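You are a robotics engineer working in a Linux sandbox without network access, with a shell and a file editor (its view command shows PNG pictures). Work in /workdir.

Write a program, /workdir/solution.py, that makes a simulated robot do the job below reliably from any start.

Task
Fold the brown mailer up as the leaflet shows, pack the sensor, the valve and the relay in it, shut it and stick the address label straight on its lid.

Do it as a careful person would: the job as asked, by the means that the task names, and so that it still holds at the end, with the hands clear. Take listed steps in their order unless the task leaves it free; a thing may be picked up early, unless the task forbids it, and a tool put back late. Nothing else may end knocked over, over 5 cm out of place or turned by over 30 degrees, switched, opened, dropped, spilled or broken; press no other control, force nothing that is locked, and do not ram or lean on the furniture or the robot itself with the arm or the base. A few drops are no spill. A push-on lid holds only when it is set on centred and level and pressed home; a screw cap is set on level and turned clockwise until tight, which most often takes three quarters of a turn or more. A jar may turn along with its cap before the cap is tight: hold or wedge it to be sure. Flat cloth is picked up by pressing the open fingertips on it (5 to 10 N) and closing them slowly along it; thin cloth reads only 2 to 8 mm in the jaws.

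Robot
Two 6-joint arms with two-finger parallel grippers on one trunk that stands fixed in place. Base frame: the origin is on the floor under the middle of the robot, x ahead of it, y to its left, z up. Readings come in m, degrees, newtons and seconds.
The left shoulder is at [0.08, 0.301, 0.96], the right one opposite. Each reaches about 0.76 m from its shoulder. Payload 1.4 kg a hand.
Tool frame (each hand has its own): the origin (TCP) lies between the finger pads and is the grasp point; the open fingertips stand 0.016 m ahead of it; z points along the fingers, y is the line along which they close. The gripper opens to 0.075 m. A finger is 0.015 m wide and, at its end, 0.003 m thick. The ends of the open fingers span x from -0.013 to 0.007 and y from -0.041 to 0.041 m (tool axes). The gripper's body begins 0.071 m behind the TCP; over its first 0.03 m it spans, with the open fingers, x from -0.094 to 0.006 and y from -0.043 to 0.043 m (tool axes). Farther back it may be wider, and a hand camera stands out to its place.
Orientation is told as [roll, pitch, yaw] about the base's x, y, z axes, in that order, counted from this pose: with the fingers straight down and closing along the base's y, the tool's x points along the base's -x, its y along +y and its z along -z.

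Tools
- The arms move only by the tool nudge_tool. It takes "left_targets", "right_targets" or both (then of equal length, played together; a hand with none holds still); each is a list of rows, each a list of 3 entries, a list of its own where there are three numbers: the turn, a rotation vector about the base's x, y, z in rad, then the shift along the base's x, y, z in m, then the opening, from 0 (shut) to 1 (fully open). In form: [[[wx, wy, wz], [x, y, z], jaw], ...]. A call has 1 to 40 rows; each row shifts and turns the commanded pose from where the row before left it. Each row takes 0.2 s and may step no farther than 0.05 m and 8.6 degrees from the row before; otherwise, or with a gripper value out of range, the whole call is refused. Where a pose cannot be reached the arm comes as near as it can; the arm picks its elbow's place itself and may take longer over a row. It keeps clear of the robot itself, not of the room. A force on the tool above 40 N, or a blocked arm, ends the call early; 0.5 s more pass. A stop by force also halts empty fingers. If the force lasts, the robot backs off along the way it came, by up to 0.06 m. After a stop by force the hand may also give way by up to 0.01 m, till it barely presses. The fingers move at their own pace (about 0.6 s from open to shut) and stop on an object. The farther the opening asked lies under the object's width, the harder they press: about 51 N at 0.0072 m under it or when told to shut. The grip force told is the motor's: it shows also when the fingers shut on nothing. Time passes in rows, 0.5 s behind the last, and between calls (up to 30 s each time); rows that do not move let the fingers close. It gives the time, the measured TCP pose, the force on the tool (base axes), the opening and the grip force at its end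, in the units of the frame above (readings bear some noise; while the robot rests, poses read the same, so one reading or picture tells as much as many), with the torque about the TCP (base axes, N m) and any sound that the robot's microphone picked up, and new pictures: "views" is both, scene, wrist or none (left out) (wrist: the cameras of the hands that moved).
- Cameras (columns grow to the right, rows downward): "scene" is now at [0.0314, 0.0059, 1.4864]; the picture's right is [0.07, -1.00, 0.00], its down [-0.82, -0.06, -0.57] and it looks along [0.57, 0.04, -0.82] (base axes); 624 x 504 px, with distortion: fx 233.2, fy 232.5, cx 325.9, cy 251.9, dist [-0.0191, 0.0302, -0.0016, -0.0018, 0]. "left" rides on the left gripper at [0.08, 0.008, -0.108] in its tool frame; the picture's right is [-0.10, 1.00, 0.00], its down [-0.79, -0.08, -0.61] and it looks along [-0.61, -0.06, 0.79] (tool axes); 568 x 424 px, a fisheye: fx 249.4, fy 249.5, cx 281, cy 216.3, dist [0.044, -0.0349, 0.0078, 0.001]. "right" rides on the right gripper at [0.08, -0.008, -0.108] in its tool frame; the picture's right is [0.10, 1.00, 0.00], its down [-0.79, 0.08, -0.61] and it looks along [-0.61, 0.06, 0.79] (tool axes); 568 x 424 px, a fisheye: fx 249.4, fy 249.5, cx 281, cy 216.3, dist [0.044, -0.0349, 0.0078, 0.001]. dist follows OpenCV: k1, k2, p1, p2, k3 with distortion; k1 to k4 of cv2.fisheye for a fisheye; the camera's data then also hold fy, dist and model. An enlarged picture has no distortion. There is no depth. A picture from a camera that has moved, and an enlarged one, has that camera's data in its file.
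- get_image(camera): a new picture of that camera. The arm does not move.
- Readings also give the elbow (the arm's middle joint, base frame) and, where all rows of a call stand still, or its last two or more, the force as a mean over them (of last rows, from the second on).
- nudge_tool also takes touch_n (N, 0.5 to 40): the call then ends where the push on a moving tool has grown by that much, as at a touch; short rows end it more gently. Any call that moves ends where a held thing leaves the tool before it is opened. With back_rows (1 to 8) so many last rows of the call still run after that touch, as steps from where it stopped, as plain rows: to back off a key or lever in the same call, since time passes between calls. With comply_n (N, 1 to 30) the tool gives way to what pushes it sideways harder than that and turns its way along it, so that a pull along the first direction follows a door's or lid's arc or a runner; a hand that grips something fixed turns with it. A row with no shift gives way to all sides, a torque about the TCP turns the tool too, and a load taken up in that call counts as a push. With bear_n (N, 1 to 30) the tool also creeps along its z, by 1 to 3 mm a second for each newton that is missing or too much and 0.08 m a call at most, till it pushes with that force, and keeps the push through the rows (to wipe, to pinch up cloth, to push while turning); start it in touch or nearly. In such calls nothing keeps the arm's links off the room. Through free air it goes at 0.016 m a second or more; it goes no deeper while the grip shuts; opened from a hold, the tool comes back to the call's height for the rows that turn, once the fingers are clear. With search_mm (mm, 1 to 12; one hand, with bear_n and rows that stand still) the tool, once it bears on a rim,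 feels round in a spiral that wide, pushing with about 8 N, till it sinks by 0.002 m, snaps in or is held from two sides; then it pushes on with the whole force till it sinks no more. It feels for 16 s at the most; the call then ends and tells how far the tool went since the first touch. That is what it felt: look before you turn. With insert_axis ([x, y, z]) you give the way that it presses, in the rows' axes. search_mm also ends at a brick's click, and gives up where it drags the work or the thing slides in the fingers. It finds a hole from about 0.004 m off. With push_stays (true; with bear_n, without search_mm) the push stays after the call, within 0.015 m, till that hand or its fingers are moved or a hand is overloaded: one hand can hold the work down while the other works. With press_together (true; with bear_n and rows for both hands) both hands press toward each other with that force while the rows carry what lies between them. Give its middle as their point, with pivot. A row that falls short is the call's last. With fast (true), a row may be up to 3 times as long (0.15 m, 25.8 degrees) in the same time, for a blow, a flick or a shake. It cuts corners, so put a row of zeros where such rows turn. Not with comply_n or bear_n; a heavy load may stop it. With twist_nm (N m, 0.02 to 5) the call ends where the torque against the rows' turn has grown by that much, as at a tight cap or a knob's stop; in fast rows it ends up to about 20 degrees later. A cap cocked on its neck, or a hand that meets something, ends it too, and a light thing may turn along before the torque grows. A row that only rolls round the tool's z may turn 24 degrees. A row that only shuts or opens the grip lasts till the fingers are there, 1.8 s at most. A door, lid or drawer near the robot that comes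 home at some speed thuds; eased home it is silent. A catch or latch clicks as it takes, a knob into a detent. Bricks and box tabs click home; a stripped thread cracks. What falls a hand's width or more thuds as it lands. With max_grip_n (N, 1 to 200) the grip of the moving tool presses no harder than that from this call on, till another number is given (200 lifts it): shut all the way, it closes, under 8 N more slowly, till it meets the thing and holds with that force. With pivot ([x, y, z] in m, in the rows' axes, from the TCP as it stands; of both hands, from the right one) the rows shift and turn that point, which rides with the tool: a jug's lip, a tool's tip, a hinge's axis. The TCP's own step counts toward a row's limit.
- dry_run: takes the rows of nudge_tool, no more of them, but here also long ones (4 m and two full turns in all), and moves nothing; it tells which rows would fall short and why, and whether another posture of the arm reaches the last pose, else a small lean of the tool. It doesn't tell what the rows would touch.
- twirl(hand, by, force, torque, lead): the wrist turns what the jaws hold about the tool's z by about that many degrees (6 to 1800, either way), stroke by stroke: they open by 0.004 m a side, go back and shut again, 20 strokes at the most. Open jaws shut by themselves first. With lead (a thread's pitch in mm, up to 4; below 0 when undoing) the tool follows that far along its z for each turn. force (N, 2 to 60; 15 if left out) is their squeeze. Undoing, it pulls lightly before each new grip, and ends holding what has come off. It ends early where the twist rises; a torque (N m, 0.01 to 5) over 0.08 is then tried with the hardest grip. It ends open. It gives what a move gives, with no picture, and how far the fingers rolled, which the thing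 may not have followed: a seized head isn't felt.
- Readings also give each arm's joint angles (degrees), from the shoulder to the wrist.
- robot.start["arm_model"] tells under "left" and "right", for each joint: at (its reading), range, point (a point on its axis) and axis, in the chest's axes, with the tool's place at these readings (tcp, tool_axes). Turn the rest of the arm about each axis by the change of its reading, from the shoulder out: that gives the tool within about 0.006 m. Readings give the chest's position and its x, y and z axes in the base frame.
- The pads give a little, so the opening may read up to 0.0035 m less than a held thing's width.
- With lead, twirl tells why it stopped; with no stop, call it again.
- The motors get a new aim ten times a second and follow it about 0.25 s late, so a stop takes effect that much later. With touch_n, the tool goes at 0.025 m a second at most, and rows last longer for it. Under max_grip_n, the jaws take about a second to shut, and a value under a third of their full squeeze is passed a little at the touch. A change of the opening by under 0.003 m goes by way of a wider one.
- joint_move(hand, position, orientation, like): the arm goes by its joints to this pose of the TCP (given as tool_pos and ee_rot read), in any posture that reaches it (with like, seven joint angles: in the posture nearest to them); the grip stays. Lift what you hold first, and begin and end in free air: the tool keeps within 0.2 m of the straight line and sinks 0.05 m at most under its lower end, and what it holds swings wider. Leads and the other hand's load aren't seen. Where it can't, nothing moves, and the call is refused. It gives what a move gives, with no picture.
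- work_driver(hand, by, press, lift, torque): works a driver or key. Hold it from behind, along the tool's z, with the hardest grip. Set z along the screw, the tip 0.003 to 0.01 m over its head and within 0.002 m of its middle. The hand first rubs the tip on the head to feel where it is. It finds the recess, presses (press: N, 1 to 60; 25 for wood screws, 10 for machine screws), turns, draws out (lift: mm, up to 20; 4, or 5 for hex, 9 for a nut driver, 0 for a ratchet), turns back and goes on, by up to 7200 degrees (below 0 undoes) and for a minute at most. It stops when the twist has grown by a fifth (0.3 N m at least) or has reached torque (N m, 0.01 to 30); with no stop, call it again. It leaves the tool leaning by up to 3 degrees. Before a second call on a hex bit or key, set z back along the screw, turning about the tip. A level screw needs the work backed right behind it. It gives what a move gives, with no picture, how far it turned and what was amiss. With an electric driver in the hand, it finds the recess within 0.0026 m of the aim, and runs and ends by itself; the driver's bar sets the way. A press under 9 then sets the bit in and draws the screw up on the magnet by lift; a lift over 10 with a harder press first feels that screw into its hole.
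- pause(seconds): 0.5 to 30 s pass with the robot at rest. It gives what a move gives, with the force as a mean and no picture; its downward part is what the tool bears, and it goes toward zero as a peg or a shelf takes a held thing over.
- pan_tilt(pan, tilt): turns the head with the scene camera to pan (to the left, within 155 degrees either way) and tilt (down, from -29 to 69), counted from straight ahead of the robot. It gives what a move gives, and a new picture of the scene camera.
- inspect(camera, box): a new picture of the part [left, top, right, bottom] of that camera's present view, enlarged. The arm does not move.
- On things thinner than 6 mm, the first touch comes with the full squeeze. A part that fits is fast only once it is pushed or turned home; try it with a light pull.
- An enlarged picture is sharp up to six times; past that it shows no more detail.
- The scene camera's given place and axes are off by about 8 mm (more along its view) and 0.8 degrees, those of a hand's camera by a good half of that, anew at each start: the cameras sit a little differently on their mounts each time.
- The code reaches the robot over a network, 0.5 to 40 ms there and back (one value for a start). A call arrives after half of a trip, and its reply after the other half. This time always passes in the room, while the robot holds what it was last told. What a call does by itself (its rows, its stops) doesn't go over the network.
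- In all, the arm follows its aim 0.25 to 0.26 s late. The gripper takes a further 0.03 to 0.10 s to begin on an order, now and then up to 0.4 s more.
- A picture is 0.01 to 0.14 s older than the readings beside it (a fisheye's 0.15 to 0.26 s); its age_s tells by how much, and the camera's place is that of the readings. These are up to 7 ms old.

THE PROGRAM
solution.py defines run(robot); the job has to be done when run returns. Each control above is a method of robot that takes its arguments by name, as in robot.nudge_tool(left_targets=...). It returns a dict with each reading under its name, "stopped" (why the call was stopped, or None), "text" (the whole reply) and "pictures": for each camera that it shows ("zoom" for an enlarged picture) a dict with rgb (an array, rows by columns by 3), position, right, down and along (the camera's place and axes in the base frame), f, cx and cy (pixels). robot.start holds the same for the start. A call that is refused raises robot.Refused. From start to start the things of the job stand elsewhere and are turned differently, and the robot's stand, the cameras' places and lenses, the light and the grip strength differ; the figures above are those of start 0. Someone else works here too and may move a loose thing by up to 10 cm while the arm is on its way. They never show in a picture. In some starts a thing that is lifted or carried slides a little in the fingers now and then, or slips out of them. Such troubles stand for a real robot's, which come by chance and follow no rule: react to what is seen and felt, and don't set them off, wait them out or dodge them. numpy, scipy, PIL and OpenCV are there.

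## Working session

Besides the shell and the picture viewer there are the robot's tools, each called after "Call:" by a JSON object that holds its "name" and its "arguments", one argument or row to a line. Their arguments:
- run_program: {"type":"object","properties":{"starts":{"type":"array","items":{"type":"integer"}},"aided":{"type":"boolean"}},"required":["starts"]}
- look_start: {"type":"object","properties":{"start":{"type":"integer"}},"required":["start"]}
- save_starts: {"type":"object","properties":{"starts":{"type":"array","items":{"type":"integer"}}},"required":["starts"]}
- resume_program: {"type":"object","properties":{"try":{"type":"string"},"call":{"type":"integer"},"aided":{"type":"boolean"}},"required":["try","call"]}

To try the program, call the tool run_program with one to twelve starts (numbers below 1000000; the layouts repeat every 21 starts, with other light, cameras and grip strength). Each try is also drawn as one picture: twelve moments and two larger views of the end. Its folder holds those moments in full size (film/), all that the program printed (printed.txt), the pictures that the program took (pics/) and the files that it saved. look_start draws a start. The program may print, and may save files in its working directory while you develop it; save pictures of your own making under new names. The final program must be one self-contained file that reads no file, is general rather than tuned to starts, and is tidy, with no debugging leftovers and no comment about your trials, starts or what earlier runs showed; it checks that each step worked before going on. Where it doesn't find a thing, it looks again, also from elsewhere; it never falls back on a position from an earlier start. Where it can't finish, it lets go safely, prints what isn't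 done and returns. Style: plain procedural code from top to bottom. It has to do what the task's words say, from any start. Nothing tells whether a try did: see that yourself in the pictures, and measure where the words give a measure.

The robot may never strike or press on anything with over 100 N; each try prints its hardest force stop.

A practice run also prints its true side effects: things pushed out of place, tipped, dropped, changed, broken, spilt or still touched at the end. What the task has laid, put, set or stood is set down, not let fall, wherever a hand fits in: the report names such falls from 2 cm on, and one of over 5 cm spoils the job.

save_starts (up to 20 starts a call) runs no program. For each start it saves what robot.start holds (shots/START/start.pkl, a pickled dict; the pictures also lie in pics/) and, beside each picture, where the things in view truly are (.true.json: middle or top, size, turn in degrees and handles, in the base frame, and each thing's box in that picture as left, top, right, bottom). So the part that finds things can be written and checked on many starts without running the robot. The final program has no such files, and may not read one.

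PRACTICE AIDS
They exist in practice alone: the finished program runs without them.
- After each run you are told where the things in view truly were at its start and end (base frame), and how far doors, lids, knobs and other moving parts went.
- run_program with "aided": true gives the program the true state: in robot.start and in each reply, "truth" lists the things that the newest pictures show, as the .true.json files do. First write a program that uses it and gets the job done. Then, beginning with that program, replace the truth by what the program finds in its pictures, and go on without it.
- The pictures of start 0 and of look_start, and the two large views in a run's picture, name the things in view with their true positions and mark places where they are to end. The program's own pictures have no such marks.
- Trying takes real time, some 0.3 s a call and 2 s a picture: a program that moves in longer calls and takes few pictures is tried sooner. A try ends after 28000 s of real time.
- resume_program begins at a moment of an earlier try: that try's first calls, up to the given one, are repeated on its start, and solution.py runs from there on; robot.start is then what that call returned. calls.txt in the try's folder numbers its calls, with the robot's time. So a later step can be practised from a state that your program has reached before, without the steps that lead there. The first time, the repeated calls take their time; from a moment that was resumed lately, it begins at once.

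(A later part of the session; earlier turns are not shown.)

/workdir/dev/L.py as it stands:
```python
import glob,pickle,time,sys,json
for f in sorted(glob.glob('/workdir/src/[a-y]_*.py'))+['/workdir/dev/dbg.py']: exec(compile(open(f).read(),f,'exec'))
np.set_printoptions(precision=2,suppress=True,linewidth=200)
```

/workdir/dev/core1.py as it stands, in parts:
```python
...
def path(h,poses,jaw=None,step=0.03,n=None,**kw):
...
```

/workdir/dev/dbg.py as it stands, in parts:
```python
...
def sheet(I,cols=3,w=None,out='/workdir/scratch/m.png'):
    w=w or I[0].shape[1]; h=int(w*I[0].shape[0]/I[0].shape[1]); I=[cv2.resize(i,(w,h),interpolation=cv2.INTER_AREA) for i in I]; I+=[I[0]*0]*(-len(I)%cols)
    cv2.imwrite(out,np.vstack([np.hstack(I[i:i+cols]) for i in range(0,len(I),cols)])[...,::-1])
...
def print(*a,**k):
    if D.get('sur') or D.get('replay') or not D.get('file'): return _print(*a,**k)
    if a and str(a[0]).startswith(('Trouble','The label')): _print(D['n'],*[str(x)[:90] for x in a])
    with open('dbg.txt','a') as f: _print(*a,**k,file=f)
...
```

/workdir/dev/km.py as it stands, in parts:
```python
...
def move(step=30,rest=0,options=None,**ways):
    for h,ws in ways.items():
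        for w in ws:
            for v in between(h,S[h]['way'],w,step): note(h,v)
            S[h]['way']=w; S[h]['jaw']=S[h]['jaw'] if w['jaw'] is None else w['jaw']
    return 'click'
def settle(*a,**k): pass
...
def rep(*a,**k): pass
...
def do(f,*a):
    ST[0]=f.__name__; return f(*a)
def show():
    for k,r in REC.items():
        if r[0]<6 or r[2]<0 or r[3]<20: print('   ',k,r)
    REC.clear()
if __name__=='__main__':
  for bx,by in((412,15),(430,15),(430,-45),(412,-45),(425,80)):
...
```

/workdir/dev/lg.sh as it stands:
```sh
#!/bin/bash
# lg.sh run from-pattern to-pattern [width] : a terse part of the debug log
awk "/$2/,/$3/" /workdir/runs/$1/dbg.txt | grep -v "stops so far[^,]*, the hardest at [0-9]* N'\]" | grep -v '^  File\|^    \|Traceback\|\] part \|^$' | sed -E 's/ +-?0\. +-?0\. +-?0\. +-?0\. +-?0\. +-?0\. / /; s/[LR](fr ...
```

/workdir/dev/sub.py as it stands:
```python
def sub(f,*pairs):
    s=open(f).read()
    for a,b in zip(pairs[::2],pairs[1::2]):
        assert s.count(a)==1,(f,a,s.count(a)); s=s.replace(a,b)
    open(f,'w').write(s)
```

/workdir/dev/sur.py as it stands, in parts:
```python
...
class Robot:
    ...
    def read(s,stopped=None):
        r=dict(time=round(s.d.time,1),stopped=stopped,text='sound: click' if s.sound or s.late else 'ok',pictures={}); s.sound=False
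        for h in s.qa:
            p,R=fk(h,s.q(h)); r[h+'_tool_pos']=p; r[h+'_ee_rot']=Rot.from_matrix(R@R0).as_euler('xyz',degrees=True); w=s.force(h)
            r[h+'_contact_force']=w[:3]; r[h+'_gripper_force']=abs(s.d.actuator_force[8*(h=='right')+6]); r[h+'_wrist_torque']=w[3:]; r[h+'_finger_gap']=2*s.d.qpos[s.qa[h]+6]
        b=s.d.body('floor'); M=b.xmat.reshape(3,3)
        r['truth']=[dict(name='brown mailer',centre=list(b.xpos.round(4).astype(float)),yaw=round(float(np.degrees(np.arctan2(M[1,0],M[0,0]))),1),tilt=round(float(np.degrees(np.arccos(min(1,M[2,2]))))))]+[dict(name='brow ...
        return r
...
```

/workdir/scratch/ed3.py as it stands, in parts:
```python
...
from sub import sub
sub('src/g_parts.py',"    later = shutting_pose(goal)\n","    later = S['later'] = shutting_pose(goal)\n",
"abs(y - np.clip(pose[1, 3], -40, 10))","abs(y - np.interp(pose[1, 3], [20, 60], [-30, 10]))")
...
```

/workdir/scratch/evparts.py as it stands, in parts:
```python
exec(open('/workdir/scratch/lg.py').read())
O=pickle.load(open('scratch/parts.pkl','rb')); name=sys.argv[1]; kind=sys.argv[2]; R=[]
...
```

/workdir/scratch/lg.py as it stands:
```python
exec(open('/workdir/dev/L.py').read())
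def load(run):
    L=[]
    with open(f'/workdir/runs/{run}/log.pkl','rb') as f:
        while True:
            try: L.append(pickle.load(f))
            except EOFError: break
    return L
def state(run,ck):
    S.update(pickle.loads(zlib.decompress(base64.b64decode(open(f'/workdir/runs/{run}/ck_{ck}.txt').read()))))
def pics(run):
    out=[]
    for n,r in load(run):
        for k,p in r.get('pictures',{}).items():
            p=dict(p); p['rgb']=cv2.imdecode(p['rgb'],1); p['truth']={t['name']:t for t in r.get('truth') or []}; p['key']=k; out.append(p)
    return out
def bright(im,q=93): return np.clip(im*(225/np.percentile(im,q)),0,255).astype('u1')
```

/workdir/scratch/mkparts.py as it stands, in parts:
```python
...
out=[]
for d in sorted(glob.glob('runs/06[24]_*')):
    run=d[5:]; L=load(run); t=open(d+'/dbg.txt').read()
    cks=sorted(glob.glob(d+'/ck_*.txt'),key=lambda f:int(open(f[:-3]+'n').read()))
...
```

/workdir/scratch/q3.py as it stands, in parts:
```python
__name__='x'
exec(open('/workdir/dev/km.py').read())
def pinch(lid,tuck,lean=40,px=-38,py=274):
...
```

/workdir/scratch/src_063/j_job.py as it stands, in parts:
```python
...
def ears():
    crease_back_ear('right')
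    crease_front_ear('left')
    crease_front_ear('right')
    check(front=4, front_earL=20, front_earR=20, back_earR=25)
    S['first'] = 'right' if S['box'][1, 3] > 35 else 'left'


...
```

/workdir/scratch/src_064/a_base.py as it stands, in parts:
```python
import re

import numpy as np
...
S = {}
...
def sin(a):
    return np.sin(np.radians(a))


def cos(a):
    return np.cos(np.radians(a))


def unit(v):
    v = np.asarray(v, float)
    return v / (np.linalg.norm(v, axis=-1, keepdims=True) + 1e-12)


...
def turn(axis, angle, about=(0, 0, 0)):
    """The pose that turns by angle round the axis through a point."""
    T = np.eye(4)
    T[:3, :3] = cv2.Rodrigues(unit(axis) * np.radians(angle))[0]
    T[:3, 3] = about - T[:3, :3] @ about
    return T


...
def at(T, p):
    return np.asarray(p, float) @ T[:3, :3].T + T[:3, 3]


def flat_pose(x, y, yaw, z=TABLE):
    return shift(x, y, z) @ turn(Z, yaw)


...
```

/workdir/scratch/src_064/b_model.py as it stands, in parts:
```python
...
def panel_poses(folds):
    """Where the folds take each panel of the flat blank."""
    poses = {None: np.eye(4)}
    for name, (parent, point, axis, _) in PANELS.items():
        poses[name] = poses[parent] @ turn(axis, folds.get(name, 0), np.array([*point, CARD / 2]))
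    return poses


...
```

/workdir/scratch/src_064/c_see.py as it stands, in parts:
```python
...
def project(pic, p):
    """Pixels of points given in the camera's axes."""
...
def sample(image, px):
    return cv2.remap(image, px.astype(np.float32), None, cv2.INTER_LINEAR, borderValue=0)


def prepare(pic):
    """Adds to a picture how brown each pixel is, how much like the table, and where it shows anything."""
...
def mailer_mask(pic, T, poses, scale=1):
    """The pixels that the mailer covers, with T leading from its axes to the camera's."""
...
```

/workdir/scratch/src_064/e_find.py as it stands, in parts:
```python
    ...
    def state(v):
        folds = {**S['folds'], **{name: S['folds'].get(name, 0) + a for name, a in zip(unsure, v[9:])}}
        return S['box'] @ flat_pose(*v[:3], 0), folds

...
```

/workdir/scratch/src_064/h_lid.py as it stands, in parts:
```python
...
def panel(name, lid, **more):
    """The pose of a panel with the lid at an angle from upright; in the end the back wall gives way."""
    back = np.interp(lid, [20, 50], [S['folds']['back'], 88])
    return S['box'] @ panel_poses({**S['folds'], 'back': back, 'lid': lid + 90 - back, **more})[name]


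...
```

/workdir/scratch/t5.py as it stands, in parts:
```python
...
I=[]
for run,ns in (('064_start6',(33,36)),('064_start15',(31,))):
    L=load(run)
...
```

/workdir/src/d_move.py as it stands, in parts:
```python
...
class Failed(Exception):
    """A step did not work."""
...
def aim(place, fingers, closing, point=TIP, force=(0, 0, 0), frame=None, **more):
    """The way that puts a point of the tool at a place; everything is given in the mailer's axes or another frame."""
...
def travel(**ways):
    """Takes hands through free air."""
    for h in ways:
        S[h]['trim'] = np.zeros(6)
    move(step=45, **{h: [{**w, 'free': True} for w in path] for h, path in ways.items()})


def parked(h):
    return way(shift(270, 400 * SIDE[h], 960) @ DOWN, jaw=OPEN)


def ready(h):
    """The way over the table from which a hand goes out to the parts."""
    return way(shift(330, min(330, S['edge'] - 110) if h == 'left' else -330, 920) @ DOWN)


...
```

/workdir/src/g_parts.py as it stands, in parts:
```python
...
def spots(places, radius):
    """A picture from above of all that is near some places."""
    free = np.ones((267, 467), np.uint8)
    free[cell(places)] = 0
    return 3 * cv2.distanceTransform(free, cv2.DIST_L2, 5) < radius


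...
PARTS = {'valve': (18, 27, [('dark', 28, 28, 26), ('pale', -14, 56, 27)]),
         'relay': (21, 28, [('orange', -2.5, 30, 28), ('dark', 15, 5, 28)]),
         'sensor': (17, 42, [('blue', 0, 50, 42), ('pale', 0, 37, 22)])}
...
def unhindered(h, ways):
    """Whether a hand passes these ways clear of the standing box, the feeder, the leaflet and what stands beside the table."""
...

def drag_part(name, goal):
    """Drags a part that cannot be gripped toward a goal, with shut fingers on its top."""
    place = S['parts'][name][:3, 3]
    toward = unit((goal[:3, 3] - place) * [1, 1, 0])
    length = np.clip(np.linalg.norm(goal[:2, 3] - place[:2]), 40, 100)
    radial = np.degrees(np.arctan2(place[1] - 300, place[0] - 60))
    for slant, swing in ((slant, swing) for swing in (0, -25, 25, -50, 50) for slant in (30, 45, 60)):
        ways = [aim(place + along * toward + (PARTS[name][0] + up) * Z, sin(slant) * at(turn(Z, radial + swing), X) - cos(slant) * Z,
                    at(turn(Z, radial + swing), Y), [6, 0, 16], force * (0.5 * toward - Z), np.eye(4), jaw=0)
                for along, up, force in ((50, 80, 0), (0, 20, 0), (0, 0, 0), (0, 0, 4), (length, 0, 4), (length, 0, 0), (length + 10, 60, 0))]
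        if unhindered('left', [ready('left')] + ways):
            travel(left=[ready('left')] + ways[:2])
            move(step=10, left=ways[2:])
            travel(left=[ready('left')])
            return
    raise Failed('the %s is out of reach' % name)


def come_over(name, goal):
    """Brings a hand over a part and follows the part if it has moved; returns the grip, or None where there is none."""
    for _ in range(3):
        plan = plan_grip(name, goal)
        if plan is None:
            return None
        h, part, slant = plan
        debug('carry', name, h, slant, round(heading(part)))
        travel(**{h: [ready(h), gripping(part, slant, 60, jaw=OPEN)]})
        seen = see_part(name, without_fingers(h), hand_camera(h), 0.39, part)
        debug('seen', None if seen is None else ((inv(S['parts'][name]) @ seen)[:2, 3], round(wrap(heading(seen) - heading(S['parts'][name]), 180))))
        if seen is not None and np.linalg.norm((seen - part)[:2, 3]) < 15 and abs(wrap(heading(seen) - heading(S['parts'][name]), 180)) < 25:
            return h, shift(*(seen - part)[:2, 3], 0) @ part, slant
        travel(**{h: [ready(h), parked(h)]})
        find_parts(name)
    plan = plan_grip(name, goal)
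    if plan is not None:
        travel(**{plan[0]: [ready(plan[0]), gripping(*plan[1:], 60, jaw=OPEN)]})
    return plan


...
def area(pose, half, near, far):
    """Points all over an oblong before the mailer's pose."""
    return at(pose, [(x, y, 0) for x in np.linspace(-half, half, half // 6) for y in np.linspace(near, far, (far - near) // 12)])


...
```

View /workdir/scratch/m.png

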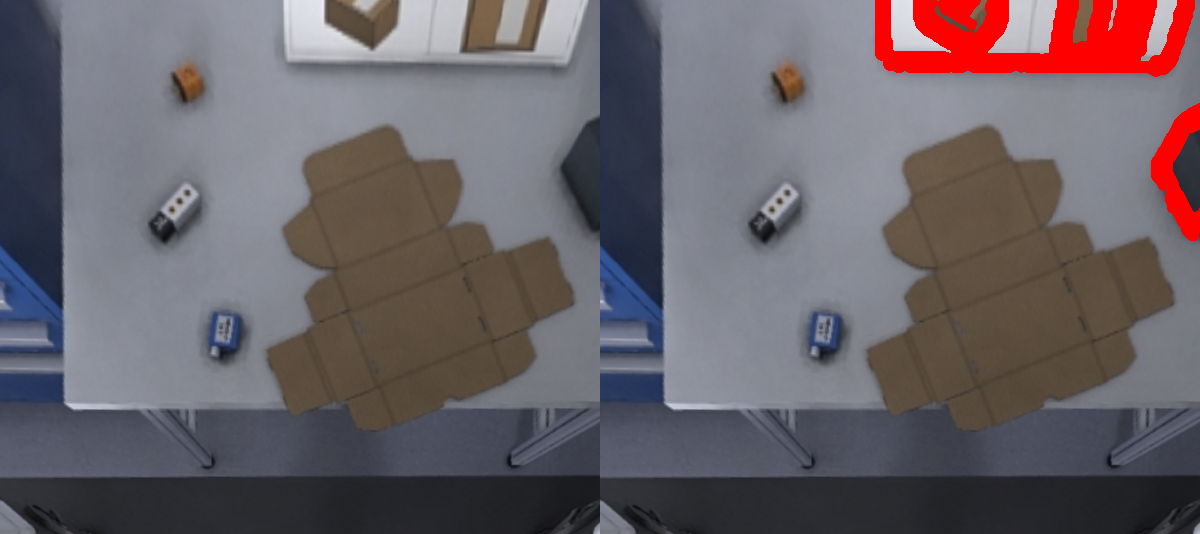

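```bash
cd /workdir; python3 - <<'E'
import sys; sys.path.insert(0,'dev')
from sub import sub
s=open('src/g_parts.py').read()
a=s.index("def drag_part("); b=s.index("def come_over(")
s=s[:a]+'''def drag_part(name, goal):
    """Drags a part that cannot be gripped toward a goal, with shut fingers on the far half of its top."""
    toward = unit((goal - S['parts'][name])[:3, 3] * [1, 1, 0])
    place = S['parts'][name][:3, 3] - 6 * toward
    length = np.clip(np.linalg.norm(goal[:2, 3] - place[:2]), 40, 110)
    radial = np.degrees(np.arctan2(place[1] - 300, place[0] - 60))
    for swing, slant, roll in itertools.product((0, -25, 25, -50, 50), (30, 40, 50, 57, 64), (0, 60, -60, 90, -90)):
        frame = flat_pose(*place[:2], radial + swing)
        fingers, pull = np.array([sin(slant), 0, -cos(slant)]), frame[:3, :3].T @ toward
        ways = [aim(along * pull + (PARTS[name][0] + up) * Z, fingers, at(turn(fingers, roll), Y), [6 * cos(roll), 0, 16],
                    force * (0.5 * pull * (along > 0) - Z), frame, jaw=0)
                for along, up, force in ((50, 80, 0), (0, 20, 0), (0, 0, 0), (0, 0, 4), (5, 0, 4), (length, 0, 4), (length, 0, 0), (length + 10, 60, 0))]
        if unhindered('left', [ready('left')] + ways):
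            debug('drag', swing, slant, roll)
            travel(left=[ready('left')] + ways[:2])
            settle('left', close=2)
            move(step=10, left=ways[2:4])
            rep('left')
            move(step=10, left=ways[4:])
            travel(left=[ready('left')])
            return
    raise Failed('the %s is out of reach' % name)


'''+s[b:]
open('src/g_parts.py','w').write(s)
sub('src/a_base.py',"import re\n","import itertools\nimport re\n")
E
cat > scratch/t9.py <<'E'
exec(open('/workdir/dev/km.py').read().split("if __name__")[0])
state('064_start15','12')
debug=print
S['left']['way']=parked('left')
for p in ((763,189),(790,200),(780,300),(740,120),(700,60),(690,0),(800,260)):
    S['parts']['relay']=flat_pose(*p,114); print(p)
    try: do(put_aside,'relay',spots(area(S['box'], 170, -130, 400), 60))
    except Exception as e: print(repr(e))
    show()
E
python3 scratch/t9.py
```

```text
(763, 189)
drag 0 50 90
(790, 200)
drag 0 57 90
(780, 300)
drag 0 57 60
(740, 120)
drag 0 57 0
(700, 60)
drag -25 57 0
(690, 0)
Failed('the relay is out of reach')
(800, 260)
drag 0 64 60
```

```bash
cd /workdir; cat > scratch/t10.py <<'E'
exec(open('/workdir/scratch/lg.py').read())
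import re
out=[]
for d in sorted(glob.glob('runs/06[24]_*')):
    t=open(d+'/dbg.txt').read()
    for m in re.finditer(r"\[(\d+)\] look +\[.*?\{'front': \d+, 'front_ear(.)': (-?\d+)\}.*",t):
        f=d+'/o%03d.pkl'%int(m[1])
        pic,T,folds=pickle.load(open(f,'rb'))
        tr=re.search(m[2]+r'frontear=(-?\d+)',m[0])
        out.append((d[5:],int(m[1]),m[2],int(m[3]),int(tr[1]) if tr else 0,pic,T,folds))
pickle.dump(out,open('scratch/ears.pkl','wb'))
print([(o[0][2:].replace('_start','_'),o[2],o[3],o[4]) for o in out])
I=[]
for o in [o for o in out if o[4]<70]+out[::5]:
    pic,T=o[5:7]; s=-1 if o[2]=='L' else 1
    u,v=project(pic,at(T,[100*s,-50,50])).astype(int)
    im=bright(pic['rgb'])[max(v-60,0):v+60,max(u-75,0):u+75]; im=cv2.resize(im,(300,240),interpolation=cv2.INTER_CUBIC)
    cv2.putText(im,'%s %d'%(o[0][2:].replace('_start','_'),o[4]),(2,12),0,0.5,(255,0,0),1); I.append(im)
sheet(I[:12],4)
E
python3 scratch/t10.py
```

```text
[('4_0', 'L', 90, 92), ('4_0', 'R', 90, 0), ('4_10', 'L', 90, 91), ('4_10', 'R', 90, 91), ('4_12', 'L', 90, 91), ('4_12', 'R', 90, 92), ('4_13', 'L', 90, 92), ('4_13', 'R', 90, 92), ('4_14', 'L', 90, 91), ('4_14', 'R', 90, 92), ('4_15', 'L', 90, 92), ('4_15', 'R', 90, 91), ('4_2', 'L', 90, 92), ('4_2', 'R', 90, 91), ('4_3', 'L', 90, 91), ('4_3', 'R', 90, 91), ('4_4', 'L', 90, 92), ('4_4', 'R', 90, 6), ('4_5', 'L', 90, 91), ('4_5', 'R', 90, 91), ('4_7', 'L', 90, 92), ('4_7', 'R', 90, 92)]
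```

View /workdir/scratch/m.png

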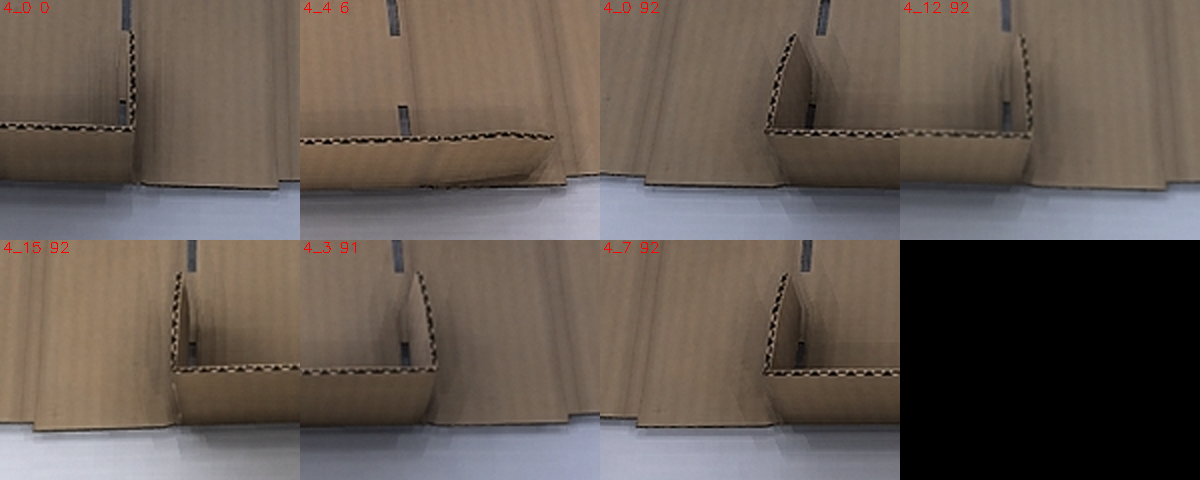

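```bash
cd /workdir; cat > scratch/t11.py <<'E'
exec(open('/workdir/scratch/lg.py').read())
import re
def fluting(pic,T,folds,name,edge):
    """How plainly a picture shows the flutes along a cut edge of a panel."""
    points = np.concatenate([np.linspace(a, b, int(np.hypot(*np.subtract(a, b)) * 2)) for a, b in zip(edge, edge[1:])])
    points = np.stack([np.c_[points, np.full(len(points), z)] for z in np.arange(-1.5, 4.6, 0.5)])
    line = sample(np.log(pic['rgb'][..., 0].astype(np.float32) + 6), project(pic, at(T @ panel_poses(folds)[name], points)))
    ripple = abs(cv2.GaussianBlur(line, (7, 1), 1) - cv2.GaussianBlur(line, (31, 1), 6))
    return np.median(ripple, 1).max()
for d in sorted(glob.glob('runs/064_*')):
    t=open(d+'/dbg.txt').read(); o=[]
    for m in re.finditer(r"\[(\d+)\] look +\[.*?\{'front': \d+, 'front_ear(.)': (-?\d+).*",t):
        pic,T,folds=pickle.load(open(d+'/o%03d.pkl'%int(m[1]),'rb'))
        for n,s in (('L',-1),('R',1)):
            name='front_ear'+n; A=np.arange(-60,121,3)
            ev=np.array([fluting(pic,T,{**folds,name:a},name,[(100*s,-120.5),(120*s,-120.5),(141*s,-108.7)]) for a in A])
            a=A[ev.argmax()]; tr=re.search(n+r'frontear=(-?\d+)',m[0])
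            o.append('%s%d/%s(%.0f,%.0f)'%(n,a,tr[1] if tr else '?',1000*ev.max(),1000*ev[abs(A-a)>20].max()))
    print(d[9:],*o)
E
python3 scratch/t11.py
```

```text
start0 L-39/-39(570,16) R-39/-39(500,26) L93/92(517,25) R-39/-39(494,23) L93/92(522,27) R90/?(411,29)
start10 L-39/-37(370,23) R-39/-37(297,19) L90/91(292,27) R-39/-37(310,31) L90/90(317,33) R90/91(287,26)
start12 L-36/-36(283,19) R-36/-36(191,18) L93/91(184,29) R-36/-36(172,20) L93/91(188,37) R93/92(196,28)
start13 L-39/-40(494,14) R-42/-40(373,37) L93/92(480,32) R-42/-40(325,55) L93/92(455,41) R93/92(420,29)
start14 L-39/-39(445,16) R-39/-39(295,16) L93/91(356,34) R-39/-39(307,16) L93/91(341,34) R90/92(310,30)
start15 L-39/-39(423,16) R-39/-39(297,19) L93/92(315,27) R-39/-39(253,13) L93/91(322,38) R93/91(297,31)
start2 L-39/-39(256,12) R-39/-39(214,16) L93/92(190,22) R-39/-39(215,20) L93/92(173,25) R90/91(209,29)
start3 L-39/-38(364,19) R-39/-38(216,20) L93/91(271,27) R-39/-38(227,25) L93/91(253,33) R90/91(248,29)
start4 L-36/-36(579,19) R-36/-36(453,17) L93/92(545,39) R-36/-36(454,23) L93/92(567,31) R6/6(402,33)
start5 L-39/-40(380,19) R-39/-40(286,15) L93/91(305,24) R-42/-39(244,44) L90/?(308,24) R90/91(288,25)
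start6
start7 L-39/-39(575,18) R-39/-39(486,21) L93/92(528,29) R-39/-38(463,20) L93/92(528,27) R90/92(400,33)
```

```bash
cd /workdir; cat > scratch/t12.py <<'E'
exec(open('/workdir/scratch/lg.py').read())
import re
def surplus(pic,T,folds):
    mask = mailer_mask(pic, T, panel_poses(folds))
    _, blobs = cv2.connectedComponents(np.maximum(mask, cv2.morphologyEx(pic['brown'].astype(np.uint8), cv2.MORPH_OPEN, np.ones((5, 5)))))
    size = T[2, 3] / pic['f']
    outside = np.isin(blobs, blobs[mask > 0]) & (cv2.distanceTransform(1 - mask, cv2.DIST_L2, 3) * size > 6)
    return outside.sum() * size ** 2
for d in sorted(glob.glob('runs/064_*')):
    t=open(d+'/dbg.txt').read(); o=[]
    for m in re.finditer(r"\[(\d+)\] look  \[.*?\} ([\d.]+).*|CHECKPOINT (\d+)",t):
        if m[3]: o.append('|'+m[3]+'|'); continue
        pic,T,folds=pickle.load(open(d+'/o%03d.pkl'%int(m[1]),'rb')); prepare(pic)
        e=surplus(pic,T,folds)
        o.append('%d'%(e/10) if e<300 else '[%s:%d,%s]'%(m[1],e,m[2]))
    print(d[9:],*o)
E
python3 scratch/t12.py
```

```text
start0 0 |01| 0 0 |02| 0 |03| 0 0 |04| 0 |05| 0 |06| 0 |07| 0 |08| [146:2861,0.84] 0 0 0 0 |09| 0 |10| 0 |11| 0 |12| 0 |13| 0 |14| |15| 0 |16| 0 |17| 0 |18| 0 |19| 0 |20| |21| 0 |22|
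start10 0 |01| 0 0 0 0 0 0 |02| 0 |03| 0 0 |04| 0 |05| 0 |06| 0 |07| 0 |08| 0 0 0 0 0 0 0 0 [225:9116,0.27] [243:16319,0.44] [251:16012,0.45] [255:4421,0.79] [261:4804,0.77] [263:4794,0.79] [271:4677,0.78] |09| [304:10049,0.64] [312:10026,0.64] |10| [318:10190,0.64] |11| [329:10204,0.66] [340:10198,0.65] [351:10197,0.65] [362:10199,0.66] [373:10194,0.65] [384:10196,0.66] [389:10188,0.65] [399:10199,0.66] [410:10196,0.66] [421:10193,0.66] [432:10205,0.66] [443:10191,0.66] [454:10194,0.66] [459:10208,0.66] [469:10197,0.66] [480:10196,0.65] [491:10203,0.65] [502:10198,0.65] [513:10193,0.65] [533:9932,0.63] |12| [552:10727,0.64] |13| [565:10753,0.65] [585:10823,0.67] |14| [592:10886,0.65] |15| [604:10909,0.67] [615:10895,0.69]
start12 0 |01| 0 0 |02| 0 |03| 0 0 |04| 0 |05| 0 |06| 0 |07| 0 |08| [176:1384,0.82] 0 0 0 0 0 |09| 0 |10| 0 |11| 0 |12| 0 |13| 0 |14| |15| 0 |16| 0 |17| 0 |18| 0 |19| 0 |20| |21| 0 |22|
start13 0 |01| 0 0 |02| 0 |03| 0 0 |04| 0 |05| 0 |06| 0 |07| 0 |08| 0 0 0 0 0 0 |09| 0 |10| 0 |11| 0 |12| 0 |13| 0 |14| |15| 0 |16| 0 |17| 0 |18| 0 |19| 0 0 0 0 0 0 0
start14 0 |01| 0 0 0 0 0 0 |02| 0 |03| 0 0 |04| 0 |05| 0 |06| 0 |07| 0 |08| [201:1361,0.87] 0 0 0 0 |09| 0 |10| [264:3006,0.73] |11| [282:2975,0.74] |12| [301:2944,0.74] |13| [320:2924,0.75] |14| |15| [331:2814,0.75] |16| [344:2901,0.73] |17| [357:3150,0.7] |18| 0 |19| 0 0 0 0 |20| |21| 0 |22|
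start15 0 |01| 0 0 |02| 0 |03| 0 0 |04| 0 |05| 0 |06| 0 |07| 0 |08| 0 0 0 0 0 |09| 0 |10| 0 |11| 0 |12| 0 0
start2 0 |01| 0 |02| 0 |03| 0 0 |04| 0 |05| 0 |06| 0 |07| 0 |08| [204:1405,0.68] 0 0 0 0 0 |09| 0 |10| 0 |11| 0 |12| 0 |13| 0 |14| |15| 0 |16| 0 |17| 0 |18| 0 |19| 0 |20| |21| 0 0 0 0 0 0
start3 0 |01| 0 0 0 0 0 0 |02| 0 |03| 0 0 |04| 0 |05| 0 |06| 0 |07| 0 |08| [207:1215,0.82] 0 0 0 0 |09| 0 |10| 0 |11| 0 |12| 0 |13| 0 |14| |15| 0 |16| 0 |17| 0 |18| 0 |19| 0 0 0 0 0 0 0 |20| |21| 0 0 0 0 0 0 0
start4 0 |01| 0 |02| 0 |03| 0 0 |04| 0 |05| 0 |06| 0 |07| 0 |08| [184:3260,0.81] 0 0 0 0 0 0 |09| [278:12475,0.67] [286:12694,0.67] |10| [292:12092,0.66] |11| [310:12104,0.66] |12| [343:12052,0.66] |13| [376:12072,0.68] |14| |15| [390:11826,0.69] |16| [403:11878,0.67] |17| [416:11945,0.66] |18| [436:21848,0.22] [440:20388,0.21] [444:20378,0.19]
start5 0 |01| 0 0 0 0 |02| 0 |03| 0 0 |04| 0 |05| 0 |06| 0 |07| 0 |08| [198:714,0.84] [207:435,0.43] [215:954,0.75] 0 0 0 0 |09| 0 |10| [278:2693,0.75] |11| [297:2683,0.74] |12| [316:2672,0.75] |13| [336:2660,0.75] |14| |15| [350:2633,0.74] |16| [363:2631,0.74] |17| [376:2836,0.73] |18| 0 |19| 0 |20| |21| 0 |22|
start6 0 |01| 0 0
start7 0 |01| 0 0 0 |02| 0 |03| 0 0 |04| 0 |05| 0 |06| 0 |07| 0 |08| [169:775,0.84] 0 0 0 0 |09| 0 |10| [233:6149,0.72] |11| [251:6101,0.73] |12| [271:6103,0.74] |13| [291:6032,0.73] |14| |15| [305:6039,0.75] |16| [318:6075,0.73] |17| [331:6179,0.7] |18| 0 |19| 0 |20| |21| 0 |22|
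```

```bash
cd /workdir; for d in runs/06[24]_*; do echo -n "${d#runs/} "; grep -E "click|CHECKPOINT (08|09|10)|squeezed|pressed" $d/dbg.txt | sed -E 's/.*CHECKPOINT ([0-9]+).*/|\1|/; s/.*squeezed.*gap ([0-9.]+).*/sq\1/; s/.*pressed.*gap ([0-9.]+).*/pr/; s/.*! ([0-9]+).*click.*/CLICK\1/' | tr '\n' ' '; echo; done; grep -h click runs/064_start0/dbg.txt | head -3
```

```text
062_start0 
062_start1 sq8.6 CLICK178 pr sq8.8 CLICK206 pr pr [346] pressed | Rwalltop=87 Rfrontear=90 tuckflap=80 lid=98 front=84 Router=90 Rinner=92 Rlidwing=91 Rbackear=90 Lwalltop=88 box[-4. -8.  1.] y1 t0 
062_start10 sq8.2 CLICK230 pr sq8.8 CLICK258 pr 
062_start11 sq8.7 CLICK207 pr sq8.7 CLICK234 pr pr [376] pressed | Rwalltop=88 Rfrontear=90 tuckflap=81 front=84 Router=90 lid=98 Rinner=91 Rlidwing=91 Rbackear=90 Lwalltop=88 box[-0.  4.  1.] y2 t0 
062_start12 sq8.3 CLICK206 pr sq8.6 CLICK234 pr pr [386] pressed | Rwalltop=86 tuckflap=27 Rfrontear=90 Rlidwing=91 Router=90 Rinner=94 lid=93 front=91 Rbackear=90 Lwalltop=82 box[1. 3. 1.] y-1 t0 
062_start2     clicked = roll_side(h, raise_back(OTHER[h])) 
062_start3 sq8.8 CLICK234 pr sq8.9 CLICK261 pr pr [403] pressed | Rwalltop=89 tuckflap=38 Rfrontear=90 Rlidwing=92 lid=89 Router=90 Rinner=91 front=91 Rbackear=90 Llidwing=91 box[ 2. 10.  1.] y0 t0 
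062_start4 sq29.1 sq31.7 sq30.4 [253] click False | Linner=66 Lfrontear=93 Lwalltop=28 Louter=52 front=78 Lbackear=94 back=40 Rfrontear=86 Llidwing=-1 box[ 5. 11.  2.] y-7 t0     clicked = roll_side(h, crease_side(h)) 
062_start5 sq8.6 CLICK216 pr sq8.6 CLICK243 pr 
062_start6 
062_start7 sq8.6 CLICK190 pr sq8.8 CLICK217 pr pr [360] pressed | Rwalltop=89 Rfrontear=91 tuckflap=81 Router=90 lid=98 Rinner=91 front=84 Rlidwing=92 Rbackear=90 back=84 box[-1. -4.  1.] y1 t0 
062_start9 sq8.7 CLICK217 pr sq8.9 CLICK243 pr pr [386] pressed | Rwalltop=82 Rfrontear=91 front=87 tuckflap=80 Router=90 Rinner=97 Rlidwing=92 lid=98 Rbackear=91 Lfrontear=90 box[-7. -2.  1.] y0 t0 
064_start0 |08| sq8.9 CLICK173 pr |09| sq8.6 CLICK197 pr |10| pr [349] pressed | Rwalltop=89 Rfrontear=91 tuckflap=81 front=84 Router=90 Rinner=91 Rlidwing=92 lid=98 Rbackear=91 Lfrontear=90 box[ 6. -3.  1.] y1 t0 
064_start10 |08| sq35.4 sq33.5 sq30.5     require(check(back=3, lid=3) > 0.62 or S['clicked'], 'a side wall does not stay down') |09| sq8.2 pr sq9.9 pr sq10.1 pr |10| 
064_start12 |08| CLICK198 sq8.7 pr sq9.4 pr sq9.2 pr |09| sq8.9 CLICK246 pr |10| pr [398] pressed | Rwalltop=88 Rfrontear=90 tuckflap=81 front=84 Router=90 Rinner=92 Rlidwing=92 lid=98 Rbackear=91 Lfrontear=90 box[-0. -2.  1.] y-0 t0 
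064_start13 |08| sq8.5 CLICK211 pr |09| sq9.1 CLICK236 pr |10| pr [383] pressed | Rwalltop=89 Rfrontear=91 front=90 tuckflap=82 Router=90 Rinner=90 Rlidwing=93 lid=97 Rbackear=91 Lfrontear=90 box[1. 4. 1.] y-4 t0 pr [421] pressed | Rwalltop=89 Rfrontear=90 tuckflap=81 front=88 Router=90 Rinner=90 Rlidwing=93 lid=98 Rbackear=91 Lwalltop=88 box[ 0. -5.  1.] y1 t0 pr [459] pressed | Rwalltop=89 Rfrontear=91 tuckflap=81 front=87 Router=90 Rinner=91 lid=98 Rlidwing=93 Rbackear=91 Lwalltop=88 box[-1. -5.  1.] y1 t0 
064_start14 |08| sq8.6 CLICK228 pr |09| sq9.2 CLICK253 pr |10| pr [397] pressed | Rwalltop=88 Rfrontear=90 front=90 tuckflap=83 Router=90 Rinner=92 Rlidwing=92 lid=96 Rbackear=90 Lwalltop=88 box[-1.  6.  1.] y-3 t0 pr [423] pressed | Rwalltop=87 Rfrontear=90 front=90 tuckflap=83 Router=90 Rinner=92 Rlidwing=92 lid=96 Rbackear=90 Lwalltop=88 box[-1.  1.  1.] y-0 t0 
064_start15 |08| sq8.5 CLICK193 pr |09| sq9.0 CLICK219 pr |10| 
064_start2 |08| sq8.8 pr sq9.4 pr sq9.4 pr CLICK249 |09| sq8.9 CLICK271 pr |10| pr [418] pressed | Rwalltop=83 Rfrontear=90 Router=90 Rinner=96 tuckflap=82 front=91 Rlidwing=91 lid=97 Rbackear=91 back=85 box[0. 1. 1.] y-3 t0 
064_start3 |08| sq8.5 CLICK235 pr |09| sq9.3 CLICK261 pr |10| pr [411] pressed | Rwalltop=89 Rfrontear=90 front=90 tuckflap=82 Router=90 Rinner=91 Rlidwing=92 lid=97 Rbackear=90 Lwalltop=88 box[2. 7. 1.] y-3 t0 pr [437] pressed | Rwalltop=88 Rfrontear=90 tuckflap=82 front=90 Router=90 lid=98 Rinner=91 Rlidwing=92 Rbackear=90 Lwalltop=87 box[1. 1. 1.] y0 t0 pr [463] pressed | Rwalltop=88 Rfrontear=90 tuckflap=81 front=90 Router=90 Rinner=91 lid=98 Rlidwing=92 Rbackear=90 Lwalltop=87 box[-0.  1.  1.] y0 t0 
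064_start4 |08| sq8.6 pr sq9.4 pr CLICK225 sq9.4 pr |09| sq2.2 pr sq3.0 pr sq2.6 pr |10| 
064_start5 |08|     S['clicked'] = roll_side(h, raise_back(OTHER[h]) if first else crease_side(h)) sq8.4 CLICK242 pr |09| sq8.6 CLICK267 pr |10| pr [416] pressed | Rwalltop=88 Rfrontear=90 front=89 tuckflap=84 Router=90 Rinner=91 Rlidwing=92 lid=95 Rbackear=91 Lfrontear=90 box[1. 5. 1.] y-3 t0 
064_start6 
064_start7 |08| sq8.8 CLICK197 pr |09| sq8.9 CLICK222 pr |10| pr [371] pressed | Rwalltop=89 Rfrontear=90 Router=90 Rinner=90 Rlidwing=91 front=91 tuckflap=82 lid=97 Rbackear=90 back=86 box[1. 2. 1.] y-4 t0 
  ! 173 ['heard: click, click']
  ! 197 ['heard: click, click']
```

```bash
cd /workdir; for r in 064_start10 064_start5 064_start0 064_start14; do echo $r; dev/lg.sh $r 'CHECKPOINT 08' 'CHECKPOINT 09' 230 | grep -vE "^  File|^    |Traceback|^$" | sed -E 's/\|.*( back=[0-9]+).*(box.*)/|\1 \2/' | cut -c1-170 | head -19; done
```

```text
064_start10
CHECKPOINT 08 call 179 t 378.4
 done: the first side flap
[186] raised r at [88.9 62.6 39.4] miss [-1.1 -0. -6.1] rot [-1.5 1.3 -0.3] F [-0.5 5. 3.4] gap 1.8 grip 58
[187] look [ 2.5 0.7 -0.6] {'back': 50} 0.96 | back=50 box[2. 2. 1.] y0 t0
[193] raised r at [90.4 40.9 38.8] miss [ 0.4 -7.4 -5.5] rot [-2.7 1.3 -0. ] F [-1. 3.5 2.5] gap 2.3 grip 58
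[194] look [ 2.1 -1.9 -1.8] {'back': 68} 0.91 | back=67 box[ 1. -0. 1.] y-1 t0
[200] raised r at [93.3 29.6 26. ] miss [ 3.3 -8.6 -14.4] rot [-3.6 0.9 -0.5] F [-0.2 2.6 3.6] gap 2.2 grip 58
[201] look [ 4.6 -2.4 -3.3] {'back': 78} 0.88 | back=78 box[ 4. -0. 1.] y-2 t0
[207] raised r at [94.1 24.1 24.4] miss [ 4.1 -11.3 -14.4] rot [-4.5 0.8 -0.4] F [0.8 3.3 8.9] gap 2.0 grip 58
[208] look [ 4.4 -0.1 -4.3] {'back': 80} 0.84 | back=80 box[3. 3. 2.] y-4 t0
[214] raised r at [88.8 26.3 28.9] miss [-1.2 -9.1 -9.9] rot [-3. 0.8 0.6] F [-0.1 2.6 8.7] gap 2.1 grip 57
[215] look [ 0.1 4.9 -2.6] {'back': 82} 0.79 | back=83 box[-1. 8. 2.] y-2 t0
[219] look [-0.3 0.4 -0. ] {'back': 84} 0.56 | back=82 box[-2. 1. 5.] y1 t3
[221] look [-0.4 -0.1 -0. ] {'back': 82} 0.54 | back=80 box[-2. 1. 5.] y1 t3
[223] look [-0.6 -0.1 -0. ] {'back': 77} 0.49 | back=76 box[-1. 1. 5.] y1 t4
[225] look [-2.1 -0.5 0.1] {'back': 87} 0.27 | back=70 box[-1. 1. 10.] y1 t8
[227] up [ 2.9 -12.1 -10.4] | Linner=5 Lwalltop=6 Router=2 Rfrontear=97 box[-2. 1. 11.] y1 t9
[228] level [ 1.7 -12.4 -10.3] | back=70 box[-2. 1. 11.] y1 t9
[229] down [10.4 3.6 18.5] 35.1 | back=71 box[ 7. 12. 11.] y-2 t9
064_start5
CHECKPOINT 08 call 190 t 376.7
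 done: the first side flap
[197] raised r at [95.3 50.5 37.9] miss [ 5.3 -6. -7.6] rot [-2.8 -0.3 -2.9] F [-1.1 2.8 4.3] gap 1.9 grip 60
[198] look [ 5.7 -2.9 -2.6] {'back': 56} 0.84 | back=57 box[ 5. -3. 1.] y-3 t0
 ! 203 ['stops so far: 2, the hardest at 40 N', 'stopped in row 1 (left hand): the force on the tool passed its limit at 40 N (the readings are from after the stop); ']
<run_path>.Failed: a move ended short: stopped in row 1 (left hand): the force on the tool passed its limit at 40 N (the readings are from after the stop); 
 | back=20 box[0. 5. 1.] y2 t0
Trouble: a move ended short: stopped in row 1 (left hand): the force on the tool passed its limit at 40 N (the readings are from after the stop); 
 margin 204 right -7 4 [17. 56. 30. 96. 89. 11.]
[207] look [-4. 24.2 0.9] {'back': -6} 0.43 | Linner=1 Lwalltop=1 Louter=42 front=78 box[-5. 6. 21.] y1 t19
[214] raised r at [88.7 58.6 52. ] miss [-1.3 -2.4 6.4] rot [-0. 0.7 0.5] F [ 0.9 -4.4 15.6] gap 2.2 grip 60
[215] look [ 1.3 -21.9 0. ] {'back': 62} 0.75 | back=62 box[ 1. -21. 1.] y-0 t0
[221] raised r at [87.7 36.9 41.2] miss [-2.3 -2.2 0.3] rot [-1.1 0.5 1. ] F [-0.9 0.2 8.9] gap 2.0 grip 60
[222] look [-0.2 0.2 -0. ] {'back': 81} 0.72 | back=82 box[-1. 1. 1.] y-0 t0
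[228] raised r at [88.2 33.5 37.2] miss [-1.8 -2. -1.6] rot [-1.2 0.4 1. ] F [-0.1 2.7 5.8] gap 1.8 grip 60
[229] look [0.9 0.7 0. ] {'back': 83} 0.76 | back=83 box[0. 1. 1.] y-0 t0
[233] look [ 0.4 -0. -0.2] {'back': 87} 0.65 | back=87 box[-0. 0. 2.] y-0 t0
[235] up [ 2.2 -7.4 -5.2] | Linner=3 Lwalltop=4 box[-1. 0. 2.] y0 t0
[236] level [-10.8 -11.7 -18.9] | Lwalltop=99 Linner=14 box[-1. 0. 1.] y1 t0
064_start0
CHECKPOINT 08 call 139 t 299.4
 done: the first side flap
[145] raised l at [-89.9 56. 49.2] miss [ 0.1 -0.4 3.6] rot [ 0.1 0.1 -0.2] F [-1. -4.2 14.9] gap 1.8 grip 51
[146] look [-0.5 1.7 -0.1] {'back': 59} 0.84 | back=58 box[8. 2. 1.] y-1 t0
[152] raised l at [-88.9 38.4 41.3] miss [ 1.1 -1.7 -0.1] rot [-1. 0.4 -0.8] F [ 0.8 -0.9 9.2] gap 1.9 grip 51
[153] look [ 0.4 2.4 -1.1] {'back': 78} 0.82 | back=78 box[8. 2. 1.] y-1 t0
[159] raised l at [-90. 34. 40.4] miss [ 0. -1.4 1.6] rot [-1.4 0.5 -0.3] F [-1.1 0.4 7.8] gap 2.2 grip 51
[160] look [-0.9 0.8 -0.3] {'back': 83} 0.83 | back=83 box[7. 1. 1.] y-0 t0
[164] look [-0.6 0. -0.1] {'back': 87} 0.83 | back=87 box[7. 0. 1.] y-0 t0
[166] up [-6.2 -5. -2.9] | Rinner=4 Rwalltop=6 box[8. 0. 1.] y0 t0
[167] level [ 6.2 -9.5 -16.1] | Rwalltop=98 Rinner=14 box[8. 0. 1.] y0 t0
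[168] down [ 2.5 -2.8 -1.6] 30.200000000000003 | Rinner=58 Rwalltop=99 box[8. 0. 1.] y0 t0
[169] down | Rinner=58 Rwalltop=99 box[8. 0. 1.] y0 t0
[171] squeezed r at [ 82.2 -28.9 78.5] miss [-4.2 1.3 7.3] rot [-0.8 3.2 -0.1] F [ 1.6 -1.6 5.3] gap 8.9 grip 51
[171] | Rinner=110 Rwalltop=70 box[2. 4. 1.] y1 t0
 ! 173 ['heard: click, click']
[173] pressed r at [ 89. -29.9 59.5] miss [-2.1 0.3 0.3] rot [1.6 0.3 0.1] F [ 1.5 -3.3 24.7] gap 10.0 grip 8
[173] | Rinner=92 Rwalltop=89 box[2. 4. 1.] y1 t0
[178] look [-5.7 3.9 0.7] {'back': 84, 'lid': 1} 0.76 | front=87 box[2. 4. 1.] y1 t0
064_start14
CHECKPOINT 08 call 193 t 393.9
 done: the first side flap
[200] raised r at [96.4 50.6 36.3] miss [ 6.4 -5.8 -9.3] rot [-2.7 0.3 -0.8] F [-1.1 2.2 3.2] gap 2.0 grip 50
[201] look [ 3. -2.6 -2.7] {'back': 57} 0.87 | back=56 box[ 2. -0. 1.] y-3 t0
[207] raised r at [93.6 38.4 35. ] miss [ 3.6 -2.5 -6.8] rot [-1.8 -0.3 0.2] F [-0.4 2.1 5.2] gap 1.8 grip 50
[208] look [ 1.9 1.3 -0.8] {'back': 76} 0.86 | back=76 box[1. 3. 1.] y-1 t0
[214] raised r at [94.3 31.2 34.5] miss [ 4.3 -4.2 -4.3] rot [-1.9 -0.4 0.2] F [0.4 1.9 5.6] gap 2.0 grip 50
[215] look [ 2. -1.2 -1.4] {'back': 83} 0.87 | back=82 box[1. 1. 1.] y-2 t0
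[219] look [ 0.9 -0.2 -0.3] {'back': 87} 0.73 | back=87 box[-1. 1. 2.] y-0 t0
[221] up [ 4. -11.8 -2.6] | Linner=4 Lwalltop=5 box[-2. 1. 2.] y-0 t0
[222] level [ -3.4 -17. -15.7] | Lwalltop=99 Linner=13 box[-2. 1. 2.] y-0 t0
[223] down [-0.7 -9.5 -3.3] 30.700000000000003 | Linner=58 Lwalltop=99 box[-1. 1. 1.] y-1 t0
[224] down | Linner=58 Lwalltop=99 box[-1. 1. 1.] y-1 t0
[226] squeezed l at [-83.9 -33.1 76.6] miss [ 2.4 -2.9 5.4] rot [-0.7 -2. -0.5] F [-0. -0.8 5.9] gap 8.6 grip 48
[226] | Linner=109 Lwalltop=71 box[2. 6. 2.] y-3 t0
 ! 228 ['heard: click, click']
[228] pressed l at [-89.8 -37.6 59.3] miss [ 1.2 -7.4 0.1] rot [ 0. 0.4 -1.2] F [ 0. -3.3 24.6] gap 9.6 grip 9
[228] | Linner=92 Lwalltop=89 box[2. 6. 1.] y-3 t0
[233] look [ 2.6 3.1 -2.2] {'back': 84, 'lid': 0} 0.73 | Lwalltop=89 box[2. 5. 1.] y-3 t0
```

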